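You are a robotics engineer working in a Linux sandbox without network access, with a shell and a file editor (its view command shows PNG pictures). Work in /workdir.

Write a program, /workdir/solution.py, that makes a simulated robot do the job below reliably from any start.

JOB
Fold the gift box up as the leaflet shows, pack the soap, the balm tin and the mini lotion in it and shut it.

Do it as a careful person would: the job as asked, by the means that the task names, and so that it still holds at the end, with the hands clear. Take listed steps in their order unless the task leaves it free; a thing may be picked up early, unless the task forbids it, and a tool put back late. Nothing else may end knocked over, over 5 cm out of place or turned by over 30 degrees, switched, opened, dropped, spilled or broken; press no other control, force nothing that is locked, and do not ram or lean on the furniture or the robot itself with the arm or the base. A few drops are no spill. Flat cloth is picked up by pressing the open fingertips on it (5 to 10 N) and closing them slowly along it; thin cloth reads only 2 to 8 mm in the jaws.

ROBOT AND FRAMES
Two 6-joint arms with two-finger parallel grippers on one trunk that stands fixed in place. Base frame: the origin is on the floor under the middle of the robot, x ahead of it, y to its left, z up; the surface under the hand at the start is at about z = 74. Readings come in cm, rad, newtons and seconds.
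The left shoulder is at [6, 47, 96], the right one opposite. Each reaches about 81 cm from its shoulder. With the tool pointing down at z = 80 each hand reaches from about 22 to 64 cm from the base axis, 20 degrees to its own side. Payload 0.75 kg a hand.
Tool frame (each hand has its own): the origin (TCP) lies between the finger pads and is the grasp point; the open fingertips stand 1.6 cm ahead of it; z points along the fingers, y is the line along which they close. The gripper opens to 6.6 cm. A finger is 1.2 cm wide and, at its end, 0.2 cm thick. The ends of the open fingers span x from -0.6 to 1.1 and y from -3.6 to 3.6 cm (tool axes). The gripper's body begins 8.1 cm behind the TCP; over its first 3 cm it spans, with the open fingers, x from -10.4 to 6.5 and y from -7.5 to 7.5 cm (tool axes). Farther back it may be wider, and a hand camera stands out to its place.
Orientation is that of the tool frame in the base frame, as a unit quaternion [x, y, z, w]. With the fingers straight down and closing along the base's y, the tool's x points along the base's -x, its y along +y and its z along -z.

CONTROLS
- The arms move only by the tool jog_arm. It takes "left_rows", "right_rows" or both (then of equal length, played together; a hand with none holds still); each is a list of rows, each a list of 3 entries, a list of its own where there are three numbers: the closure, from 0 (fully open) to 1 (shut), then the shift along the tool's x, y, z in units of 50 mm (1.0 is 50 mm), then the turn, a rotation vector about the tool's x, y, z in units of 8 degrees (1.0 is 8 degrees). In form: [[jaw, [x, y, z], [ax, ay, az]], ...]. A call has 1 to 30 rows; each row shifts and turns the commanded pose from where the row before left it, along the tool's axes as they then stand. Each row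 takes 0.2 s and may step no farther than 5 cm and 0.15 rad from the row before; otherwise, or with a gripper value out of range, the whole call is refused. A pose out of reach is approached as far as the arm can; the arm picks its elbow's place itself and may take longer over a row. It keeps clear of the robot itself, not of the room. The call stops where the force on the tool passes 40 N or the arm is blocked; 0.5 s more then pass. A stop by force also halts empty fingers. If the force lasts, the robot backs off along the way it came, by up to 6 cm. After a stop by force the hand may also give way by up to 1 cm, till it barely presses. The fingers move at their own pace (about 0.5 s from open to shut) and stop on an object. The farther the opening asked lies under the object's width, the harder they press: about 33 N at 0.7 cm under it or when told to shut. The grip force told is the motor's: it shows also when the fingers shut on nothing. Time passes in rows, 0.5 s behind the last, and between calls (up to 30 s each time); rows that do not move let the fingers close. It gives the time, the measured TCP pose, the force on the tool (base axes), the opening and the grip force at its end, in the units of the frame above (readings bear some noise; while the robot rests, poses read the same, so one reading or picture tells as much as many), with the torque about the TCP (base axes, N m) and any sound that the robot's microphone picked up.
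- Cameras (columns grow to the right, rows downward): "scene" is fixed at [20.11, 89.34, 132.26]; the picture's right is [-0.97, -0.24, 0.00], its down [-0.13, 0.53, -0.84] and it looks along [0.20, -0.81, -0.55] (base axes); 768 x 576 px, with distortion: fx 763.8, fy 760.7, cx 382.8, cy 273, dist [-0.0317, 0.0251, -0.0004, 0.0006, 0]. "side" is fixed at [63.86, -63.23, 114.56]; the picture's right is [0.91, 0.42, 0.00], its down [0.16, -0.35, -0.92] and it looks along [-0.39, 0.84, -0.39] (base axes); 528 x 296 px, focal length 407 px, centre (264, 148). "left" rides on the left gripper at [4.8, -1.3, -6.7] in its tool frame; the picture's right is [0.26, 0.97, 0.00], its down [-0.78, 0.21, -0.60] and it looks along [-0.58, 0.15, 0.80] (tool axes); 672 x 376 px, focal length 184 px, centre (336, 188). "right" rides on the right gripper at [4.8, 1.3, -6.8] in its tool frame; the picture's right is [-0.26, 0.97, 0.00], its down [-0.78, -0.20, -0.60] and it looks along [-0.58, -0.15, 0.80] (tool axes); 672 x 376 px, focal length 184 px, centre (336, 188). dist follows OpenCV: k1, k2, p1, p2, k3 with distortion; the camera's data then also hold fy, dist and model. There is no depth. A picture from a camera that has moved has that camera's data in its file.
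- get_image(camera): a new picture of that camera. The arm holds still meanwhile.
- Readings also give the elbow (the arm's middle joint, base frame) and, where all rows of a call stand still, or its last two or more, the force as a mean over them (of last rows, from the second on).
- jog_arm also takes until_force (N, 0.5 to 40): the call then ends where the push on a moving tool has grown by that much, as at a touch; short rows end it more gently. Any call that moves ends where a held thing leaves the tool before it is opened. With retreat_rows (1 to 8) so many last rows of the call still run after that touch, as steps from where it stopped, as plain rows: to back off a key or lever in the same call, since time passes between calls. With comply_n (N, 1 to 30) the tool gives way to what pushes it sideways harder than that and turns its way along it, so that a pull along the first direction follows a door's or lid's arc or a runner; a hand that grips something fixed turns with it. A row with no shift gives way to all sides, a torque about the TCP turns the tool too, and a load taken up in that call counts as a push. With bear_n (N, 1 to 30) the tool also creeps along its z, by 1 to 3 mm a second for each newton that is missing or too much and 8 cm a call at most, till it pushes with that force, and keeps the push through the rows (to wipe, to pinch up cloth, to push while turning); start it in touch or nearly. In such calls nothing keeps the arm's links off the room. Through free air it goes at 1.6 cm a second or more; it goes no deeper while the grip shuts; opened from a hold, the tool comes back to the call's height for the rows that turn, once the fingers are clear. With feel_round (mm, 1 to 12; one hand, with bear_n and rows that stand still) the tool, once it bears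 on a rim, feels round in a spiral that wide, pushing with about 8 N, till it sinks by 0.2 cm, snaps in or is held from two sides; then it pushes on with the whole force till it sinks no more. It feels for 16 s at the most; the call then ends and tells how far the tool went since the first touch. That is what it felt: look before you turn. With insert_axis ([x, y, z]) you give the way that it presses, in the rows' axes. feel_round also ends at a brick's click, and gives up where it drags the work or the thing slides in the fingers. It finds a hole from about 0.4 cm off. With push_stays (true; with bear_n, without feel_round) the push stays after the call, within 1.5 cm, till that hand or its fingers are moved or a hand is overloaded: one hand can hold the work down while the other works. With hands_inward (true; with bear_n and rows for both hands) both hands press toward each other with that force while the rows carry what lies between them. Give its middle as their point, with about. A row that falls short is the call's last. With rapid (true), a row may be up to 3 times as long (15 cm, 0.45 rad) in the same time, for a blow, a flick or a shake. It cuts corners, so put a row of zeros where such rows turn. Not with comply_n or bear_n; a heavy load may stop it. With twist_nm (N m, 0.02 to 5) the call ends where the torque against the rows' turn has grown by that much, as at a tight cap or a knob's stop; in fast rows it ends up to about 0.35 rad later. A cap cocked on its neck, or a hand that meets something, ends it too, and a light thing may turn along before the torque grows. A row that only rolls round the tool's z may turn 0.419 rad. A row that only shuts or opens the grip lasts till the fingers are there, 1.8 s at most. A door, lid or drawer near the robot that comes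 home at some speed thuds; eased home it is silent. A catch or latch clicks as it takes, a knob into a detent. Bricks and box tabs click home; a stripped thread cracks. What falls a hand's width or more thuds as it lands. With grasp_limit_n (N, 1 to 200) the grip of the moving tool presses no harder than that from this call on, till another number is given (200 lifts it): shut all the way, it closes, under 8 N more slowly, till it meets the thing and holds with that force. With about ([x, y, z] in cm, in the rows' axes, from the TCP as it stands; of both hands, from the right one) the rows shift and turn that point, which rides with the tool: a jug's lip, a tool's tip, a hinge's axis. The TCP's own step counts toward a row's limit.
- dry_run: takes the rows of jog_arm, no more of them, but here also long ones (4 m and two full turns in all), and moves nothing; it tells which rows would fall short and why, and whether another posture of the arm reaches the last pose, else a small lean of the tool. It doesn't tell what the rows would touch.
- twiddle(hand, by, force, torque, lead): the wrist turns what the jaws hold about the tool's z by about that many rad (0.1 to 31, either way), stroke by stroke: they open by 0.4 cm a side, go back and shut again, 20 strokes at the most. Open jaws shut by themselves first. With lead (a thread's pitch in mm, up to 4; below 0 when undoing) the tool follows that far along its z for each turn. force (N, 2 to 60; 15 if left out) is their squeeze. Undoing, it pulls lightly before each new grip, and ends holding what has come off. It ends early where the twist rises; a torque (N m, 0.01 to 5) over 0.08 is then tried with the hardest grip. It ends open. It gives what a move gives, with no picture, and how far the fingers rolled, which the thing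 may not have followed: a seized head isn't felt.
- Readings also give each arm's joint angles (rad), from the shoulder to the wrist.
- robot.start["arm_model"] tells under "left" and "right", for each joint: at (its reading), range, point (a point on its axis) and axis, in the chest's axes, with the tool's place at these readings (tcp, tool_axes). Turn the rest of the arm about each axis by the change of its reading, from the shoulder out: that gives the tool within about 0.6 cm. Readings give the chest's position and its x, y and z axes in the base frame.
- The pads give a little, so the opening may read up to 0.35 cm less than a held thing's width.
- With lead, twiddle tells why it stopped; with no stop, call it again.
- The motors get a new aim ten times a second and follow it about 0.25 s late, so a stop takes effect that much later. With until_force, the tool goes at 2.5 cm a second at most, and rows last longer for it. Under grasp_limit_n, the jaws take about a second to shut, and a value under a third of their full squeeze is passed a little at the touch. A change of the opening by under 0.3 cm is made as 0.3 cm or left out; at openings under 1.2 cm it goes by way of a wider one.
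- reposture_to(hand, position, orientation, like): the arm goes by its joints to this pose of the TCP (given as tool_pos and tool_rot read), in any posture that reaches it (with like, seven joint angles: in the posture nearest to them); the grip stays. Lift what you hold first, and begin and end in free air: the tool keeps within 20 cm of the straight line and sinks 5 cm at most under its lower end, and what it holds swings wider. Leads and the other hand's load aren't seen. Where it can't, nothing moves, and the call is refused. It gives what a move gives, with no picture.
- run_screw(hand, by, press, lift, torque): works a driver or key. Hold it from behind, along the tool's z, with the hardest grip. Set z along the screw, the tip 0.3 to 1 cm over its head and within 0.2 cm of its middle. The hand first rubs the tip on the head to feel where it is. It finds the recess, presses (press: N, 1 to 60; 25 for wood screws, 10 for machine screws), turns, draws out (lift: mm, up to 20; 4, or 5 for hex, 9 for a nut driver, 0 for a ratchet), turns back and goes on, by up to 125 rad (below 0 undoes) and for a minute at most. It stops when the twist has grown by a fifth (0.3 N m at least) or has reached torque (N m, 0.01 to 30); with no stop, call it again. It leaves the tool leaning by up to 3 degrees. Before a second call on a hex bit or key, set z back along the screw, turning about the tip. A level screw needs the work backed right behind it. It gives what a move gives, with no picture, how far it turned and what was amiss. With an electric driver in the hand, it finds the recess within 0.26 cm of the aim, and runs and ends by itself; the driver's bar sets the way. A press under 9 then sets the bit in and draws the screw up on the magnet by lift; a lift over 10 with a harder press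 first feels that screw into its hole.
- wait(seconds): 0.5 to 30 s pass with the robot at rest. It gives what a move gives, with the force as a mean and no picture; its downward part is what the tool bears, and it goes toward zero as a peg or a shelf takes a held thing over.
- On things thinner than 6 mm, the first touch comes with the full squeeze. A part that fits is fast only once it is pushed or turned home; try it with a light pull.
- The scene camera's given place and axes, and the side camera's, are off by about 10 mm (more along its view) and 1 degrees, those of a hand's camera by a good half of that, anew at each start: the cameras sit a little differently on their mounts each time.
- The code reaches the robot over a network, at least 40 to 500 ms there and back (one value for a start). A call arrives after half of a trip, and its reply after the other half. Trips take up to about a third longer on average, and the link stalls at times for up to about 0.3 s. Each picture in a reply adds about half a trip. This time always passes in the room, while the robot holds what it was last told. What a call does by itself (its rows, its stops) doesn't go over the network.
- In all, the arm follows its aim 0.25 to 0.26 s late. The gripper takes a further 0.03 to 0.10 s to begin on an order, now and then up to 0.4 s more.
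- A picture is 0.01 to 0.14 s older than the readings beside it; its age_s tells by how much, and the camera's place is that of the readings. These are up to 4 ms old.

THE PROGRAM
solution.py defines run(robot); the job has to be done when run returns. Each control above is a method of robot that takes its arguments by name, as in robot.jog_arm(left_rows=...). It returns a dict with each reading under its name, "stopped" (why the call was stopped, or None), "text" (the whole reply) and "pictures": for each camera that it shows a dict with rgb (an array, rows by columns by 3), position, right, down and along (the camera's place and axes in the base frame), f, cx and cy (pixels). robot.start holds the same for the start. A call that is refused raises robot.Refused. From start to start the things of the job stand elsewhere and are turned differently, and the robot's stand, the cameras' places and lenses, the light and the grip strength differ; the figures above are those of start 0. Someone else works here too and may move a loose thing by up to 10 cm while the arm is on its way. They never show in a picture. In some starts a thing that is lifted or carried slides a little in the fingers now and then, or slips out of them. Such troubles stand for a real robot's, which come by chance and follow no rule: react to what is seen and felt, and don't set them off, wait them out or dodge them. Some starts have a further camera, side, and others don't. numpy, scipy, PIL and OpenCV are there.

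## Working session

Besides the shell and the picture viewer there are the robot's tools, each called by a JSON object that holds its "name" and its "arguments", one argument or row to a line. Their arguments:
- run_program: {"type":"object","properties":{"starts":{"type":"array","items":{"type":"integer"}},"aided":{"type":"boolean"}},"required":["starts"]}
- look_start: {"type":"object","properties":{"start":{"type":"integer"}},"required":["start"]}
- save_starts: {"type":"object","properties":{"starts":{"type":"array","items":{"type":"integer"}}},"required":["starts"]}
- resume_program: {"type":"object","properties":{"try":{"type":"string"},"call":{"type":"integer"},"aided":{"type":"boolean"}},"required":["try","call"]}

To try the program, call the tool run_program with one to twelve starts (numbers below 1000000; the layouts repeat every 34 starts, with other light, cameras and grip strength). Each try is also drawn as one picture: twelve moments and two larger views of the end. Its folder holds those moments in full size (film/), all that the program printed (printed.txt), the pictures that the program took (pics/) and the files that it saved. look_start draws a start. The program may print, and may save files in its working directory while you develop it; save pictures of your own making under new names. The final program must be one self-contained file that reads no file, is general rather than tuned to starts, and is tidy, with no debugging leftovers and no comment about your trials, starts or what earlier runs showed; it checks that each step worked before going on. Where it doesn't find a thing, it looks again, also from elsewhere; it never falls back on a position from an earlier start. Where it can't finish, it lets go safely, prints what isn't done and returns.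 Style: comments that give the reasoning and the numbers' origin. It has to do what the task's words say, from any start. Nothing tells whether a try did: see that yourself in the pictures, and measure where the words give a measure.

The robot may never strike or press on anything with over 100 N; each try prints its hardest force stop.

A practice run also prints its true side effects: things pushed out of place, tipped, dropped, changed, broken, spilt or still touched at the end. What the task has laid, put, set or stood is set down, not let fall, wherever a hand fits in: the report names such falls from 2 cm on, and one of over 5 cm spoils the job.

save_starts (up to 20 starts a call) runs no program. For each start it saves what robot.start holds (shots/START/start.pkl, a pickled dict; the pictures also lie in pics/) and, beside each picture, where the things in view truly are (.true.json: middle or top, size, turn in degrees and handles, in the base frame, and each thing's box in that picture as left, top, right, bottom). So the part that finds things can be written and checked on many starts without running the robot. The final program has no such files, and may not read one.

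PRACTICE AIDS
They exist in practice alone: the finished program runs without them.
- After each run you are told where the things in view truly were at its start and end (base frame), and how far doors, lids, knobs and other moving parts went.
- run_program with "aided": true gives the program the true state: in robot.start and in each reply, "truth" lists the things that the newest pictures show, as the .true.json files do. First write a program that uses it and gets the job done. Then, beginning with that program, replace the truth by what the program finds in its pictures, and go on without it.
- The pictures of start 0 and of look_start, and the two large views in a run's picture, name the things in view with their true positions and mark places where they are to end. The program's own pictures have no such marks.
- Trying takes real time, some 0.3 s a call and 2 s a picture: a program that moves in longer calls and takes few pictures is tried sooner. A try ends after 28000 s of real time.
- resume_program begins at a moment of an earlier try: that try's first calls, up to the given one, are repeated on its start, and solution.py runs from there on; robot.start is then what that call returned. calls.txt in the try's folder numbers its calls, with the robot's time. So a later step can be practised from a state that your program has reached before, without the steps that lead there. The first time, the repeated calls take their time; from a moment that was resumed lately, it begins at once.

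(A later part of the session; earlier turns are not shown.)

```bash
cd /workdir && cat src/4_folding.py
```

```text
# ------------------------------------------------------------------------------------------------ folding

class Folder(Hands):
    """The leaflet's steps. Places on the table are (x, y, heading) at which both arms reach the step's work."""

    def repeat(self, what, tries, done, act):
        """Act, which ends with a look, until done() holds. After a mishap the hands let go and look anew."""
        for attempt in range(tries):
            if done():
                return
            try:
                act(attempt)
            except Bumped:
                self.let_go()
                self.overlook()
                self.look(2, 8)
        if not done():
            raise Stuck(what)

    def fold(self, crease, enough, tries, act):
        self.repeat(f'the {crease.replace("_", " ")} does not stay folded', tries,
                    lambda: self.world.angle(crease) >= enough, act)

    def pinch(self, arm, point, R):
        """Take the box by one of its walls."""
        self.over(arm, point, R, TIP, 3.6)
        self.to(arm, opening=0, n=4)
        self.pinching = arm
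        self.go()

    def slide(self, x, y, yaw, tilt=0):
        """Move the pinched box, its back raised by tilt about the front wall's foot."""
        arm, foot = self.pinching, V(0, -HALF_Y - CARD / 2, 0)
        point, R = self.at(arm), self.attitude(arm)
        self.world.put(V(x, y, TABLE) + rz(yaw) @ (foot - rot(EX, tilt) @ foot), yaw, tilt)
        self.origin, self.B = self.world.box()
        self.to(arm, point, R, step=1.5)
        self.go()

    def bend(self, pose, start, top, rest, seconds, opening, z):
        """Pinch a small panel with the left hand, turn it about its crease, hold it there and ease it back.

        pose gives the fingertips' place and orientation for an angle of the crease.
        """
        arm = self.left
        point, R = pose(start)
        self.over(arm, point - 4 * R[:, 2], R, TIP, opening, z)
        self.to(arm, point)
        self.go(settle=True)
        self.to(arm, opening=0, n=4)
        self.go()
        for angle in np.linspace(start, top, 24):
            self.to(arm, *pose(angle), n=1)
        self.go()
        self.robot.wait(seconds=seconds)
        for angle in np.linspace(top, rest, 10)[1:]:
            self.to(arm, *pose(angle), n=1)
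        self.release(arm, 2.3, z)
        self.go()

    # ---- the blank goes to where both hands reach it

    def reaching(self, arm, point):
        """Fingers down, leaning toward the shoulder as far as the distance asks for."""
        way = (SHOULDER[arm.hand] - self.base(point)) * (1, 1, 0)
        angle, way = np.interp(norm(way), (50, 58, 65, 70, 75), (0, 15, 28, 40, 50)), unit(way) @ self.B
        return frame(-EZ * cosd(angle) - way * sind(angle), way)

    def drag(self, x, y, yaw):
        """Two fingers press on the flat blank, far apart, and take it along."""
        # On the front strip, as near to the right shoulder as keeps the hand off the robot's own platform.
        along = next((X for X in (-6, -3, 0, 3) if self.base((X, -14.5, 0))[0] > 30), 6)
        spots = {self.left: V(0, 12, CARD), self.right: V(along, -14.5, CARD)}
        for arm, spot in spots.items():
            R = self.reaching(arm, spot)
            self.over(arm, spot + 0.8 * EZ, R, lowest_tip(R), 0)
        for arm, spot in spots.items():
            self.to(arm, spot, force=-7 * EZ)
        self.go()
        start, goal = V(*self.origin[:2], self.world.yaw), V(x, y, yaw)
        for x, y, yaw in np.linspace(start, goal, int(norm((goal - start) * (1, 1, 0.2))) + 2)[1:]:
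            self.world.put((x, y, TABLE), yaw)
            self.origin, self.B = self.world.box()
            for arm, spot in spots.items():
                self.to(arm, spot, self.reaching(arm, spot), force=-7 * EZ, n=1)
        self.go()
        for arm in self.arms:
            self.up(arm, 10)
        self.go()
        self.look(2, 8)

    def place_blank(self):
        # Not farther to the right than need be, where the board is.
        goal = V(40, np.clip(self.origin[1] + 0.7, 20, 22), 5)
        self.repeat('the blank does not slide into reach', 6,
                    lambda: norm(self.origin[:2] - goal[:2]) < 1 and abs(self.world.yaw - goal[2]) < 4,
                    lambda _: self.drag(*goal))

    # ---- the side walls

    # The left hand's lean, and where along the crease it lifts and pushes. The outer finger is the lower one.
    SIDE_WORK = {'far': (lean(12, 25), -2, 1), 'near': (lean(-9, 36), -3, 2)}

    def arc(self, hinge, out, angle, radius, inward=0, onward=0, **how):
        """The left fingertip to a point round a side wall's crease, pushing toward the crease and round it."""
        along, normal = out * cosd(angle) + EZ * sind(angle), EZ * cosd(angle) - out * sind(angle)
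        self.to(self.left, hinge + along * radius + EZ * (1 - cosd(angle)) * CARD / 2,
                force=onward * normal - inward * along, **how)

    def butt(self, R, hinge, out):
        """Set the outer finger on the table beside the wall's edge, then close the jaws till it presses on the edge.

        The jaws move it more finely than the arm could, which sticks on the table.
        """
        arm, point = self.left, hinge + out * (SIDE + 0.45)
        self.over(arm, point + 0.7 * EZ, R, lowest_tip(R, out, OPEN), OPEN, 2.5 if norm(self.at(arm) - point) < 8 else 9)
        self.to(arm, point - 0.15 * EZ, force=-2 * EZ)
        self.go()
        for squeeze in (1.2, 0.8, 0.8):
            now, point = self.at(arm, measured=True), self.at(arm)
            gap = (now - hinge) @ out - SIDE
            if gap < -0.03 and squeeze < 1:
                break
            self.to(arm, (*point[:2], max(point[2], now[2] - 0.05)), force=-5 * out - 3 * EZ,
                    opening=max(1.5, arm.width - 2 * max(gap, 0) - squeeze), n=4)
            self.go()
            arm.tip = lowest_tip(R, out, arm.width)
        arm.meant = arm.q

    def pry(self, end, top):
        """No fingertip gets under flat card, so lift the wall's edge by friction till the crease keeps a gap.

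        The pad's friction on card is about 0.35, so the 11 N on the edge carry the 3 N that the crease resists
        with; the holding hand pushes back with half of it. Tells whether the edge stayed on the finger.
        """
        (R, y, _), out, holder = self.SIDE_WORK[end], EX * SIDES[end], self.right
        self.butt(R, out * HALF_X + EY * y, out)
        hinge, weight = self.at(self.left) - out * SIDE, holder.force[2] * EZ
        self.to(holder, force=weight + 5.5 * out, n=3)
        self.arc(hinge, out, 0, SIDE, 7.7, -3, n=1)
        rise, full = 0, SIDE * math.radians(top)
        while rise < full:      # slowly at first, while the joints' friction turns round
            rise = min(rise + 0.1 + 0.4 * min(rise, 0.8), full)
            self.arc(hinge, out, math.degrees(rise / SIDE), SIDE, min(11, 7.7 + 3.3 * rise),
                     min(1.2 + 0.4 * rise, 10 * rise - 2), n=1)
        self.go()
        held = norm(self.at(self.left, measured=True) - hinge) > SIDE - 0.8
        rest = max(3, 0.55 * top - 4)
        self.to(holder, force=weight, n=3)
        self.arc(hinge, out, rest, SIDE, 4.4, n=4)
        self.arc(hinge, out, rest, SIDE + 0.9, tip=lowest_tip(R, out, OPEN), opening=OPEN, n=3)
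        self.go()
        return held

    @staticmethod
    def resistance(angle):
        """N cm that a side wall's crease resists with, from the arm's lag while it is being bent."""
        return 5 + 0.16 * angle

    def scoop(self, end):
        """Slide the fingertip into the gap and swing the wall up."""
        out = EX * SIDES[end]
        hinge = out * HALF_X + EY * self.SIDE_WORK[end][2]
        self.arc(hinge, out, 0, SIDE + 0.9)
        self.go()
        self.arc(hinge, out, 0, SIDE - 0.5, 2)
        for angle, radius in ((10, 4.3), (20, 4.1), (30, 3.9), (40, 3.7), (55, 3.6), (68, 3.6)):
            self.arc(hinge, out, angle, radius, 3 * (angle < 35), self.resistance(angle) / 4.5)
        self.go()

    def overbend(self, end):
        """Press the wall over as far as its ears allow, 142 degrees, with shut fingers; let it come back slowly."""
        out, R = EX * SIDES[end], lean(12, 25) if end == 'far' else lean(-9, 30)
        hinge = out * HALF_X + EY * self.SIDE_WORK[end][2]
        self.arc(hinge, out, 80, 3.8, 0, self.resistance(80) / 4, R=R, tip=lowest_tip(R), opening=0, n=4)
        for angle in range(92, 141, 12):
            self.arc(hinge, out, angle, 3.9, 0, self.resistance(angle) / 3.8)
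        self.arc(hinge, out, 142, 3.9, 0, 10.5)     # 12 N would bend the ears backward
        self.go()
        self.robot.wait(seconds=25)
        for angle in (135, 122, 110, *range(103, 65, -6)):
            self.arc(hinge, out, angle, 4, 0, max(0, angle - 85) / 10, n=1)
        self.arc(hinge, out, 62, 6.4)
        self.up(self.left)
        self.go()

    def raise_side(self, end):
        crease, out, R = end + '_side', EX * SIDES[end], self.SIDE_WORK[end][0]
        self.top = 24

        def act(_):
            self.hold(self.right, -1, -6, lean(-20, -42), 22)
            if self.world.angle(crease) < 15:
                held = self.pry(end, self.top)
                self.look(**{crease: (0, 24)})
                if not held or self.top < 17:       # a slip undoes the set: go up in smaller stages
                    self.top = self.top + 10 if held else max(14, self.top - 5)
                    return
                self.scoop(end)
                self.look(**{crease: (0, 84)})
            else:
                angle = min(self.world.angle(crease), 70)
                self.over(self.left, out * (HALF_X + 6.4 * cosd(angle - 12)) + EY * self.SIDE_WORK[end][2]
                          + EZ * 6.4 * sind(angle - 12), R, lowest_tip(R), 0)
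                self.arc(out * HALF_X + EY * self.SIDE_WORK[end][2], out, angle - 12, 3.8)
                self.arc(out * HALF_X + EY * self.SIDE_WORK[end][2], out, 68, 3.6, 0, 3)
                self.world.folded(crease, 68, 5)
            if self.world.angle(crease) > 45:
                self.overbend(end)
                for ear in ('_front_ear', '_back_ear'):
                    self.world.folded(end + ear, -4, 5)
                self.look(**{crease: (40, 100)})
            else:
                self.up(self.left, 7)
                self.arc(out * HALF_X, out, 45, 9)

        self.fold(crease, 76, 12, act)

    def raise_sides(self):
        self.raise_side('far')
        self.up(self.left)
        self.left.travel(self.base((-11.5, 9, 9)), self.B @ self.SIDE_WORK['near'][0], TIP, OPEN)
        self.raise_side('near')

    # ---- the ears

    def fold_ear(self, end, which):
        s, e, crease = SIDES[end], 1 if which == 'back' else -1, f'{end}_{which}_ear'
        up, inward = V(s * cosd(82), 0, sind(82)), V(-s * sind(82), 0, cosd(82))    # the side walls rest at about 82

        def pose(angle):
            along = e * EY * cosd(angle) + inward * sind(angle)
            return (V(s * HALF_X, e * EAR_Y, CARD / 2) + 2.7 * up + 4.5 * along,
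                    frame(along * sind(11) - up * cosd(11), s * along))

        def act(_):
            self.hold(self.right, 0, -15.4, lean(0, -34, EY), 18)
            self.bend(pose, self.world.angle(crease), 150, 88, 4, 4, 9)
            self.world.folded(end + '_side', self.world.angle(end + '_side'), 4)
            self.look(**{crease: (-6, 102)})

        self.fold(crease, 75, 3, act)

    def fold_ears(self):
        for end, which in (('far', 'back'), ('near', 'back'), ('near', 'front'), ('far', 'front')):
            self.fold_ear(end, which)

    # ---- the front wall

    def crease_front(self):
        """The right hand holds the front strip flat while the left tips the box over it by the near wall."""
        hinge, point, R = V(0, -HALF_Y, CARD / 2), V(-8.9, 0, 1.9), rot(EY, -4) @ lean(0, 36)

        def swing(start, end, n):
            for angle in np.linspace(start, end, n + 1)[1:]:
                self.to(self.left, hinge + rot(EX, angle) @ (point - hinge), rot(EX, angle) @ R, n=1)
            self.go()

        def act(_):
            self.over(self.left, point + 7 * EZ, R)
            self.hold(self.right, 5.5, -15.3, lean(-16, -31, EY), 15)
            self.pinch(self.left, point, R)
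            swing(0, 74, 11)
            self.robot.wait(seconds=6)
            swing(74, 36, 6)        # where the crease carries nothing, so that the holder can leave
            self.up(self.right, 3)
            self.to(self.right, (5.5, -18, 11))
            self.go()
            swing(36, 0, 6)
            self.world.folded('front_wall', 30, 5)
            self.right.travel(V(36, -8, 88), self.B @ self.attitude(self.right))
            self.go()
            self.slide(38.5, 12.5, 13)
            self.release(self.left, 3.3, back=0)
            self.go()
            self.look(1, 3, front_wall=(0, 60))

        self.fold('front_wall', 22, 3, act)

    # The right hand rolls the strip in with open jaws: the outer finger lifts the front wall, the inner one then
    # turns the inner wall down. Y and Z of the inner fingertip, the lean, the opening, and the push in Y and Z.
    ROLL = ((-14.3, 3.6, 46, 0, 1.2, 0.1), (-10.7, 6, 46, 0, 2.4, 1.1), (-8, 7.6, 45, 2.2, 3.5, 0.7),
            (-5.9, 8, 33, 3.6, 3, -2), (-4.7, 6.6, 22, 4.4, 1.2, -5.6), (-4.3, 4.9, 13, 4.8, 0.4, -7.7),
            (-4, 3.5, 5, 4.4, -2.8, -7.2), (-4.4, 1.8, 0, 3.6, -6.1, -4.5), (-5, 1.7, -5, 2.4, -6, -2))

    @staticmethod
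    def rolling(angle):
        """The right hand's orientation in the roll; the lean along the wall keeps its body off the left hand."""
        return rot(EX, angle) @ rot(EY, -np.interp(angle, (10, 45), (27, 10))) @ DOWN

    def roll_front(self):
        arm = self.right

        def act(_):
            self.hold(self.left, 0, 4.3, lean(3, 38), 20)
            self.over(arm, (0, -18, 3.6), self.rolling(46), TIP, 0)
            for y, z, angle, opening, *push in self.ROLL:
                R = self.rolling(angle)
                self.to(arm, (0, y, z), R, TIP + EY * np.sign(R[1, 1]) * opening / 2, (0, *push), opening=opening, n=5)
                self.go()
            self.to(arm, (0, -6.1, 1.7), tip=TIP, opening=0, n=4)
            self.go()
            clicks = self.rock()
            self.to(arm, R=self.rolling(3), n=3)
            self.release(arm)
            self.up(self.left, 12)
            self.go()
            for crease, angle in (('front_wall', 90), ('wall_top', 80), ('inner_wall', 100)):
                self.world.folded(crease, angle, 3)
            for end in SIDES:
                self.world.folded(end + '_side', 89, 2)
                self.world.folded(end + '_front_ear', 90, 1)
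            self.overlook()
            self.look(1, 3, front_wall=(30, 96))

        self.fold('front_wall', 85, 1, act)

    def rock(self):
        """The tabs drag on the floor. Rocking the pinched wall under a push walks them into their slots."""
        arm, clicks = self.right, 0
        for angle, push in ((5, 0), (-8, 18), *4 * ((6, 18), (-8, 18))):
            self.to(arm, (0, -6.56 + max(0, arm.width - 0.95) / 2, 1.8), self.rolling(angle), force=-push * EZ, n=5)
            clicks += self.go().count('click')
            if clicks >= 2:
                break
        return clicks

    # ---- the back wall, the wings and the flap

    LID_RANGES = dict(back_wall=(0, 72))

    def present(self, x, y, yaw, tilt=0):
        """The right hand takes the front wall, leaning away from the lid's work, and sets the box ready."""
        if self.pinching is not self.right:
            self.pinch(self.right, V(-4, -6.56, 2.7), rot(EY, -36) @ DOWN)
        elif norm(self.origin[:2] - (x, y)) < 1 and abs(self.B[2, 1] - sind(tilt)) < 0.06:
            return
        self.slide(x, y, yaw, tilt)
        self.look_at_lid()

    def look_at_lid(self, **doubts):
        self.overlook()
        for crease, spread in (('back_wall', 6), ('lid', 4), ('flap', 8)):
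            self.world.folded(crease, self.world.angle(crease), spread)
        self.look(1, 3, **doubts)

    def raise_back(self):
        """The box is tipped so that the left finger gets under the flap, and that pushes lid and back wall up."""
        left, right = self.arms
        foot, hinge = V(0, -HALF_Y - CARD / 2, 0), V(0, HALF_Y, CARD / 2)

        def act(_):
            self.present(42, 13, 5)
            point, R = self.at(right), self.attitude(right)

            def move(tilt, angle, n, push=0):
                Q = rot(EX, tilt)
                self.to(right, foot + Q @ (point - foot), Q @ R, n=n)
                self.to(left, foot + Q @ (hinge + rot(EX, angle) @ V(0, 19, -CARD / 2) - foot),
                        force=rot(EX, tilt + angle) @ EZ * push, n=n)

            left.travel(self.base((0, 31, 22)), self.B @ lean(0, 45, EY), TIP, 0)
            self.to(left, (0, 31, 14))
            self.go(settle=True)
            self.to(left, (0, 32, 8))
            self.to(right, foot + rot(EX, 20) @ (point - foot), rot(EX, 20) @ R)
            self.go()
            self.to(left, (0, 25, 8))
            self.go()
            for tilt, angle in ((20, 5), (20, 15), (20, 25), (15, 40), (8, 57), (0, 75), (0, 87), (0, 99)):
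                move(tilt, angle, 3, 1)
            self.go()
            self.robot.wait(seconds=8)
            for angle in range(90, 39, -10):
                move(0, angle, 2)
            self.to(left, (0, 26, 16))
            self.look_at_lid(back_wall=(0, 72))

        self.fold('back_wall', 28, 3, act)

    def lid(self, more=0):
        """The middle of the lid's crease, the way to its free edge, and its normal, if the back wall gives by more."""
        back = self.world.angle('back_wall') + more
        Q = rot(EX, back + self.world.angle('lid'))
        return V(0, HALF_Y, CARD / 2) + rot(EX, back) @ EY * BACK, Q @ EY, Q @ EZ

    def fold_wing(self, end):
        s, crease = SIDES[end], end + '_wing'

        def pose(angle):
            hinge, along, normal = self.lid()
            out = s * EX * cosd(angle) + normal * sind(angle)
            return hinge + 9.2 * along + s * EX * WING_X + 2.6 * out, frame(-along * cosd(33) - out * sind(33), -out)

        def act(_):
            self.present(43, 13, 14, 16)    # tipped, since the hand has to come along the lid from above
            self.bend(pose, self.world.angle(crease), 150, 88, 20, 5.3, 21)
            self.look_at_lid(**{crease: (-6, 102)})

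        self.fold(crease, 82, 3, act)

    def fold_flap(self):
        def pose(angle):        # near the end the lid is pulled back, so that the hand doesn't come out level
            back = min(0, 38 - self.world.angle('back_wall'))
            hinge, along, normal = self.lid(np.interp(angle, (60, 110), (0, back)))
            out = along * cosd(angle) + normal * sind(angle)
            return hinge + LID * along + 2 * EX + 1.6 * out, frame(EX * sind(5) - out * cosd(5), -EX)

        def act(_):
            self.present(41, 14, 5)
            self.bend(pose, self.world.angle('flap'), 110, 66, 2, 5.3, 21)
            self.look_at_lid(flap=(-18, 90))

        self.fold('flap', 45, 3, act)

    def fold_lid_tabs(self):
        self.fold_wing('far')
        self.fold_wing('near')
        self.fold_flap()
```

```bash
cd /workdir && cat src/2_vision.py
```

```text
# -------------------------------------------------------------------------------------------- seeing the card

def camera(picture):
    """A picture with its camera's place p, its axes R, and the colour measures that tell card from the rest."""
    u, _, v = np.linalg.svd(np.column_stack([picture['right'], picture['down'], picture['along']]))
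    r, g, b = np.moveaxis(picture['rgb'].astype(np.float32), -1, 0)
    # The card's redness is 0.3 or more in any light; table, board and cut edges stay under 0.15.
    return dict(picture, p=V(*picture['position']), R=u @ v, tone=np.dstack([r - g, (r - g) / (r + g + b + 12), g]))


def project(cam, points):
    d = (points - cam['p']) @ cam['R']
    z = np.maximum(d[..., 2], 0.3)
    x, y = d[..., 0] / z, d[..., 1] / z
    if 'dist' in cam:
        k1, k2, p1, p2, k3 = cam['dist']
        r = np.minimum(x * x + y * y, 1)
        g = 1 + k1 * r + k2 * r**2 + k3 * r**3
        x, y = x * g + 2 * p1 * x * y + p2 * (r + 2 * x * x), y * g + p1 * (r + 2 * y * y) + 2 * p2 * x * y
    return np.stack([cam['cx'] + cam['f'] * x, cam['cy'] + cam.get('fy', cam['f']) * y], -1)


def top_view(cam, image, centre, span, step):
    """The image as seen from straight above on the level plane through centre, and each cell's place."""
    ticks = np.arange(-int(span / step), int(span / step) + 1) * step
    x, y = np.meshgrid(ticks, ticks)
    cells = centre + np.dstack([x, y, 0 * x])
    return cv2.remap(image, project(cam, cells).astype(np.float32), None, cv2.INTER_LINEAR), cells


def is_red(tone):
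    return tone[..., 1] > 0.2


def is_backdrop(tone):
    """Neither card nor the robot, which is dark and may hide card."""
    return (tone[..., 1] < 0.12) & (tone[..., 2] > 45)


def is_table(tone):
    return (tone[..., 1] < -0.015) & (tone[..., 2] > 45)


def fill(mask, corners):
    cv2.fillConvexPoly(mask, cv2.convexHull((corners.clip(-8e3, 8e3) * 4).astype(np.int32)), 1, shift=2)


def silhouette(cam, poses):
    mask = np.zeros(cam['rgb'].shape[:2], np.uint8)
    for corners in slabs(poses):
        if ((corners - cam['p']) @ cam['R'][:, 2]).min() < 1:       # keep what lies before the lens
            corners = np.linspace(corners, np.roll(corners, -1, 0), 12).reshape(-1, 3)
            corners = corners[(corners - cam['p']) @ cam['R'][:, 2] > 1]
        if len(corners) > 2:
            fill(mask, project(cam, corners))
    return mask


def unhidden(cam, poses, points):
    """Which points have no card before them; the last 0.4 cm are their own panel."""
    clear = np.ones(len(points), bool)
    for k, (R, t) in enumerate(poses.values()):
        eye = (cam['p'] - t) @ R
        rays = (points - cam['p']) @ R
        share = -eye[2] / (rays[:, 2] + 1e-9)
        before = (share > 0) & ((1 - share) * np.linalg.norm(rays, axis=1) > 0.4)
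        clear &= ~(before & within(k, eye + rays * share[:, None]))
    return clear


def expected_edges(cam, poses, clearance):
    """The rim points that should show: as the border of the red, or as a brown cut edge with red on both sides.

    Gives their indices, places, pixels, the outward normals in the picture, and which are of the second kind.
    """
    Rs, shifts = (V(*part)[OWNER] for part in zip(*poses.values()))
    rim, along, outward = (np.einsum('nij,nj->ni', Rs, v) for v in (RIM, ALONG, OUTWARD))
    points = rim + shifts
    uv = project(cam, points)
    normal = (project(cam, points + 0.05 * along) - uv)[:, ::-1] * (1, -1)
    normal /= np.linalg.norm(normal, axis=1, keepdims=True) + 1e-9

    def across(shift):
        return ((project(cam, points + shift) - uv) * normal).sum(1)

    normal *= np.sign(across(0.05 * outward))[:, None]
    face, to_eye = Rs[:, :, 2] * CARD / 2, cam['p'] - points
    half_width = across(face)
    mask = silhouette(cam, poses)
    size = np.array(mask.shape[::-1])

    def covered(pixels):
        at = np.rint(uv + normal * (np.abs(half_width) + abs(pixels))[:, None] * np.sign(pixels)).astype(int)
        return mask[tuple(at.clip(0, size - 1).T[::-1])] > 0

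    in_view = (-to_eye @ cam['R'][:, 2] > 3) & (uv > 5).all(1) & (uv < size - 6).all(1)
    border = in_view & ~(covered(2.2) | covered(4) | covered(max(4, clearance)))
    line = (in_view & IS_CUT & ((outward * to_eye).sum(1) > 0) & (np.abs(half_width) > 0.45)
            & covered(3) & covered(-3) & unhidden(cam, poses, points))
    # At a cut edge the red ends with the face that is in sight, at a crease with the outer one.
    side = np.where(IS_CUT, np.sign((face * to_eye).sum(1)), np.sign(half_width)) * border
    i = np.flatnonzero(border | line)
    points = (points + face * side[:, None])[i]
    return i, points, project(cam, points), normal[i], line[i]


def find_edges(cam, uv, normal, line, reach):
    """Search the picture along each normal: how many pixels off the edge truly lies, and whether it was found."""
    steps = np.arange(-reach - 3, reach + 4.0)
    at = (uv[:, None] + steps[None, :, None] * normal[:, None]).astype(np.float32)
    tone = cv2.remap(cam['tone'], at, None, cv2.INTER_LINEAR, borderMode=cv2.BORDER_REPLICATE)
    excess, red = tone[..., 0], tone[..., 1]
    step = (excess[:, 2:-4] - excess[:, 4:-2]) / 6 * (
        is_red(tone[:, :-6]) & is_backdrop(tone[:, 6:]) & (red[:, 5:-1] < 0.14))
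    dip = (np.minimum(red[:, :-6], red[:, 6:]) - red[:, 3:-3]) / 0.07 * (is_red(tone[:, :-6]) & is_red(tone[:, 6:]))
    strength = np.where(line[:, None], dip, step) * np.exp(-0.5 * (steps[3:-3] / reach) ** 2)
    best, row = strength.argmax(1), np.arange(len(uv))[:, None]
    window = best[:, None] + np.arange(7)
    excess, red = excess[row, window], red[row, window]
    fall = np.maximum(excess[:, :-1] - excess[:, 1:], 0)
    depth = np.maximum(red[:, [0, 6]].min(1, keepdims=True) - red, 0)
    fine = np.where(line, depth @ np.arange(-3, 4) / (depth.sum(1) + 1e-6),
                    fall @ np.arange(-2.5, 3) / (fall.sum(1) + 1e-6))
    return steps[best + 3] + fine, strength.max(1) > 1


class World:
    """A Kalman estimate of all that the pictures tell, as one vector x with covariance P.

    Per arm: 6 joint offsets, a shift, and 6 errors of the camera's mount. Then the scene camera's 6 errors, the
    box (place, tilt, heading), the angles of the 14 creases, and 6 errors of the present picture alone.
    """
    AT = {'left': 0, 'right': 15, 'scene': 30}
    BOX, FOLD, OWN = 36, 42, 56
    NEAR, WIDE = (14, 9, 6, 4, 3, 2), (50, 36, 24, 16, 10, 6, 4, 3, 2)      # pixels searched, round by round

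    def __init__(self, start):
        self.mount = {}
        for hand in SHOULDER:
            cam = camera(start['pictures'][hand])
            p, R, _ = forward(hand, joints(hand, start))
            self.mount[hand] = (cam['p'] - p) @ R, R.T @ cam['R']
        self.forget()

    def forget(self):
        # Spreads as the task gives them: a hand is 2 to 6 degrees off, the scene camera 1 cm and 1 degree, a
        # hand's camera half of that.
        arm = np.r_[np.radians([1.5, 1.2, 1.5, 3.5, 2, 2.5]), 0.25, 0.25, 0.4, [0.45] * 3, [0.009] * 3]
        spread = np.r_[arm, arm, [1.2] * 3, [0.015] * 3, 3, 3, 0.02, 0.001, 0.001, 0.1, [0.1] * 14, [1] * 6]
        self.x, self.P = np.zeros(len(spread)), np.diag(spread**2)
        self.put((42, 10, TABLE), 0)        # the middle of the reach, where the search begins
        self.calibrating = True

    def box(self, x=None):
        """The box frame's origin and axes."""
        b = (self.x if x is None else x)[self.BOX:self.FOLD]
        return b[:3].copy(), turn((b[3], b[4], 0)) @ turn(EZ * b[5])

    @property
    def yaw(self):
        return math.degrees(self.x[self.BOX + 5])

    def poses(self, x):
        return fold_up(*self.box(x), x[self.FOLD:self.OWN])

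    def angle(self, crease):
        return self.x[self.FOLD + CREASES.index(crease)]

    def doubt(self, first, spreads):
        for i, spread in enumerate(spreads, first):
            self.P[i, :] = self.P[:, i] = 0
            self.P[i, i] = spread**2

    def folded(self, crease, angle, spread):
        self.x[self.FOLD + CREASES.index(crease)] = angle
        self.doubt(self.FOLD + CREASES.index(crease), [spread])

    def put(self, origin, yaw, tilt=0):
        self.x[self.BOX:self.FOLD] = *origin, *np.radians([tilt * cosd(yaw), tilt * sind(yaw), yaw])

    def moved(self, cm, degrees, held=False):
        """A box in a pinch may stand 3 mm and 2 degrees off what is meant; a free one lies flat."""
        if not held:
            self.put((*self.box()[0][:2], TABLE), self.yaw)
        self.doubt(self.BOX, (cm, cm, *((0.25, 0.03, 0.03) if held else (0.02, 0.001, 0.001)), math.radians(degrees)))

    def corrected(self, cam, x):
        """The camera where x puts it, and how its place and turn depend on x."""
        name = cam['name']
        i = self.AT[name]
        A = np.zeros((6, len(x)))
        A[:, self.OWN:] = np.eye(6)
        if name == 'scene':
            p, R = cam['told'][0] + x[i:i + 3], turn(x[i + 3:i + 6]) @ cam['told'][1]
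            A[:, i:i + 6] = np.eye(6)
        else:
            tcp, tool, J = forward(name, cam['told'] + x[i:i + 6])
            offset, axes = self.mount[name]
            lever = tool @ (offset + x[i + 9:i + 12])
            p, R = tcp + x[i + 6:i + 9] + lever, tool @ turn(x[i + 12:i + 15]) @ axes
            J[:3] += np.cross(J[3:].T, lever).T
            A[:, i:i + 6], A[:3, i + 6:i + 9], A[:3, i + 9:i + 12], A[3:, i + 12:i + 15] = J, np.eye(3), tool, tool
        return dict(cam, p=p + x[self.OWN:self.OWN + 3], R=turn(x[self.OWN + 3:]) @ R), A

    def view(self, name, reply):
        cam = camera(reply['pictures'][name])
        told = cam['p'], cam['R']
        if name != 'scene':         # a hand camera's place stands for the joint readings of that moment
            offset, axes = self.mount[name]
            tool = cam['R'] @ axes.T
            told = inverse(name, cam['p'] - tool @ offset, tool)
        self.x[self.OWN:] = 0
        return self.corrected(dict(cam, name=name, told=told), self.x)[0]

    def fit(self, cam, reaches=NEAR):
        """Pull the model's edges onto the picture's. Nothing is changed unless they then agree."""
        self.x[self.OWN:] = 0
        self.doubt(self.OWN, np.repeat([0.07, 0.002], 3) * (0.3 if cam['name'] == 'scene' else 1))
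        free = np.arange(0 if self.calibrating else self.BOX, len(self.x))
        prior, x = np.linalg.inv(self.P[np.ix_(free, free)]), self.x.copy()
        for reach in reaches:
            cam, A = self.corrected(cam, x)
            poses = self.poses(x)
            i, points, uv, normal, line = expected_edges(cam, poses, 0.6 * reach)
            if len(i) < 20:
                return False
            off, found = find_edges(cam, uv, normal, line, reach)
            found &= ~line | (reach < 10)       # thin lines are too alike for a wide search
            if found.sum() < 20:
                return False
            i, points, uv, normal, off = (a[found] for a in (i, points, uv, normal, off))
            slope = np.stack([((project(cam, points + 0.01 * e) - uv) * normal).sum(1) / 0.01 for e in np.eye(3)], 1)
            J = -np.c_[slope, np.cross(points - cam['p'], slope)] @ A
            J[:, self.BOX:self.FOLD] = np.c_[slope, np.cross(points - self.box(x)[0], slope)]
            for k, crease in enumerate(CREASES):
                (R, t), (_, point, axis, _) = poses[crease], PANELS[crease]
                J[:, self.FOLD + k] = MOVES_WITH[i, k] * np.radians(np.cross(points - t - R @ point, slope) @ R @ axis)
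            J, step, noise = J[:, free], np.zeros(len(free)), max(0.5, reach / 4)
            for _ in range(5):                  # least squares, with outliers weighted down
                weight = 1 / (1 + ((off - J @ step) / (1.5 * noise)) ** 2) / (2 * noise) ** 2
                H = J.T @ (J * weight[:, None]) + prior
                step = np.linalg.solve(H, J.T @ (weight * off) - prior @ (x - self.x)[free])
            x[free] += step
        agree = np.abs(off - J @ step) < 1
        inside = cv2.erode(silhouette(cam, poses), np.ones((5, 5))) > 0
        if agree.sum() < 40 or agree.mean() < 0.7 or is_table(cam['tone'])[inside].mean() > 0.04:
            return False
        self.x = x
        self.P[np.ix_(free, free)] = np.linalg.inv(H)
        return True

    def misfit(self, cam, x):
        """How much of the picture is red where the model has no red, or the other way round."""
        poses = self.poses(x)
        drawn = silhouette(cam, poses)
        _, _, uv, _, line = expected_edges(cam, poses, 4)
        for u, v in np.rint(uv[line]).astype(int):
            drawn[v - 1:v + 1, u - 1:u + 2] = 0
        tone = cam['tone']
        error = (np.clip((tone[..., 1] - 0.12) / 0.18, 0, 1) - drawn) * (is_red(tone) | (tone[..., 2] > 45))
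        return float((cv2.GaussianBlur(error, (0, 0), 1.5) ** 2).sum())

    def sweep(self, cams, crease, angles):
        """Set a crease whose angle is unknown to the one that explains the pictures best."""
        k, x = self.FOLD + CREASES.index(crease), self.x.copy()
        costs = [sum(self.misfit(cam, x) for cam in cams) + 0.05 * abs(x[k] - self.x[k]) for x[k] in angles]
        self.folded(crease, angles[int(np.argmin(costs))], 5)

    def find_box(self, cam, span, swing):
        """Slide and turn the card's outline over the red on the table, this far from where it is thought to be."""
        step, middle = 0.5, V(*self.box()[0][:2], TABLE + CARD)
        tone, cells = top_view(cam, cam['tone'], middle, span + 30, step)
        votes = is_red(tone).astype(np.float32) - is_backdrop(tone)
        x, best = self.x.copy(), (0.4, None, None)      # 0.4: the least share of the outline that has to show
        for yaw in self.yaw + np.arange(-swing, swing, 3):
            x[self.BOX + 5] = math.radians(yaw)
            shape = np.zeros((161, 161), np.uint8)
            for corners in slabs(self.poses(x)):
                rays = corners - cam['p']
                shadow = cam['p'] + rays * (middle[2] - cam['p'][2]) / rays[:, 2:]
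                fill(shape, (shadow - middle)[:, :2] / step + 80)
            kernel = (2.0 * shape - cv2.dilate(shape, np.ones((7, 7)))) / shape.sum()
            score = cv2.filter2D(votes, -1, kernel, borderType=cv2.BORDER_CONSTANT)
            score[np.abs(cells - middle).max(-1) > span] = 0
            if score.max() > best[0]:
                best = score.max(), cells.reshape(-1, 3)[score.argmax()], yaw
        if best[1] is not None:
            self.put(*best[1:])
            self.moved(3, 6)
        return best[1] is not None


# ------------------------------------------------------------------------------------------- seeing the goods
# Per thing: length, width and height, and a drawing of its top as layers (from, to, width, colour) along its
# length. A layer without width is a disc.

GOODS = {
    'soap': ((7.5, 4.8, 2.2), [(-3.65, 3.65, 4.6, (178, 142, 150)), (-2.75, 2.75, 3.35, (207, 199, 175))]),
    'tin': ((4.9, 4.9, 2.0), [(0, 2.35, 0, (150, 152, 135)), (0, 1.87, 0, (58, 86, 65))]),
    'lotion': ((10.1, 3.8, 2.2), [(-4.95, 3, 3.6, (195, 120, 62)), (3, 5, 3.4, (214, 202, 177)),
                                  (-3.85, 2.3, 2.7, (216, 206, 182)), (-0.8, 0, 1.4, (217, 168, 120))])}
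SYMMETRY = {'lotion': 360, 'tin': 1, 'soap': 180}       # degrees after which the top looks the same


def tints(rgb):
    """Brightness and two hues as logarithms, so that light and colour cast only add a constant."""
    r, g, b = np.moveaxis(np.log(rgb.astype(np.float32) + 12), -1, 0)
    return np.dstack([(r + g + b) / 3, 2 * (r - g), 2 * (b - g)])


def drawing(name, yaw, step):
    """The top's tints, slightly blurred as a camera shows them, and weights that cover the top alone."""
    size, layers = GOODS[name]
    n = int(0.56 * size[0] / step)
    x, y = np.meshgrid(*[np.arange(-3 * n - 1, 3 * n + 2) * step / 3] * 2)
    u, v = x * cosd(yaw) + y * sind(yaw), y * cosd(yaw) - x * sind(yaw)
    rgba = np.zeros((*x.shape, 4), np.float32)
    for a, b, width, colour in layers:
        rgba[(u > a) & (u < b) & (abs(v) < width / 2) if width else np.hypot(u, v) < b] = (*colour, 1)
    rgba = cv2.resize(rgba, (2 * n + 1, 2 * n + 1), interpolation=cv2.INTER_AREA)
    soft, top = cv2.GaussianBlur(rgba, (0, 0), 0.14 / step), (rgba[..., 3] > 0.6).astype(np.float32)
    return tints(soft[..., :3] / np.maximum(soft[..., 3:], 0.01)), top / top.sum()


def match(cam, name, centre, span, step, yaws):
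    """The best correlation of the drawing with the picture, less a toll for the wrong hue: score, place, yaw."""
    blur = 0.08 * cam['f'] / norm(centre - cam['p'])        # the drawings leave out print finer than 2 mm
    rgb, cells = top_view(cam, cv2.GaussianBlur(cam['rgb'], (0, 0), blur), centre, span + 6, step)
    seen, best = tints(rgb), (-9, centre, 0)
    for yaw in yaws:
        drawn, weights = drawing(name, yaw, step)
        mean = (drawn * weights[..., None]).sum((0, 1))
        drawn -= mean
        level = cv2.filter2D(seen, -1, weights)
        contrast = np.maximum((cv2.filter2D(seen**2, -1, weights) - level**2).sum(2), 0)
        own = (drawn**2 * weights[..., None]).sum()
        shared = sum(cv2.filter2D(seen[..., k], -1, drawn[..., k] * weights) for k in range(3))
        score = shared / np.sqrt(own * (contrast + 0.05 * own)) - 0.4 * ((level - mean)[..., 1:] ** 2).sum(2)
        score[np.abs(cells - centre).max(-1) > span] = -9
        if score.max() > best[0]:
            best = score.max(), cells.reshape(-1, 3)[score.argmax()], yaw
    return best


def find_good(cam, name, around, span):
    """The middle of a thing's top and its heading, if it lies within span of a point under it; else None."""
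    centre = around + EZ * GOODS[name][0][2]
    _, top, yaw = match(cam, name, centre, span, 0.3, range(0, SYMMETRY[name], 10))
    score, top, yaw = match(cam, name, top, 0.6, 0.1, yaw + np.arange(-7.5, 8, 1.5))
    return (top, yaw) if score > 0.55 else None     # a top in full view scores about 0.8, anything else under 0.5
```

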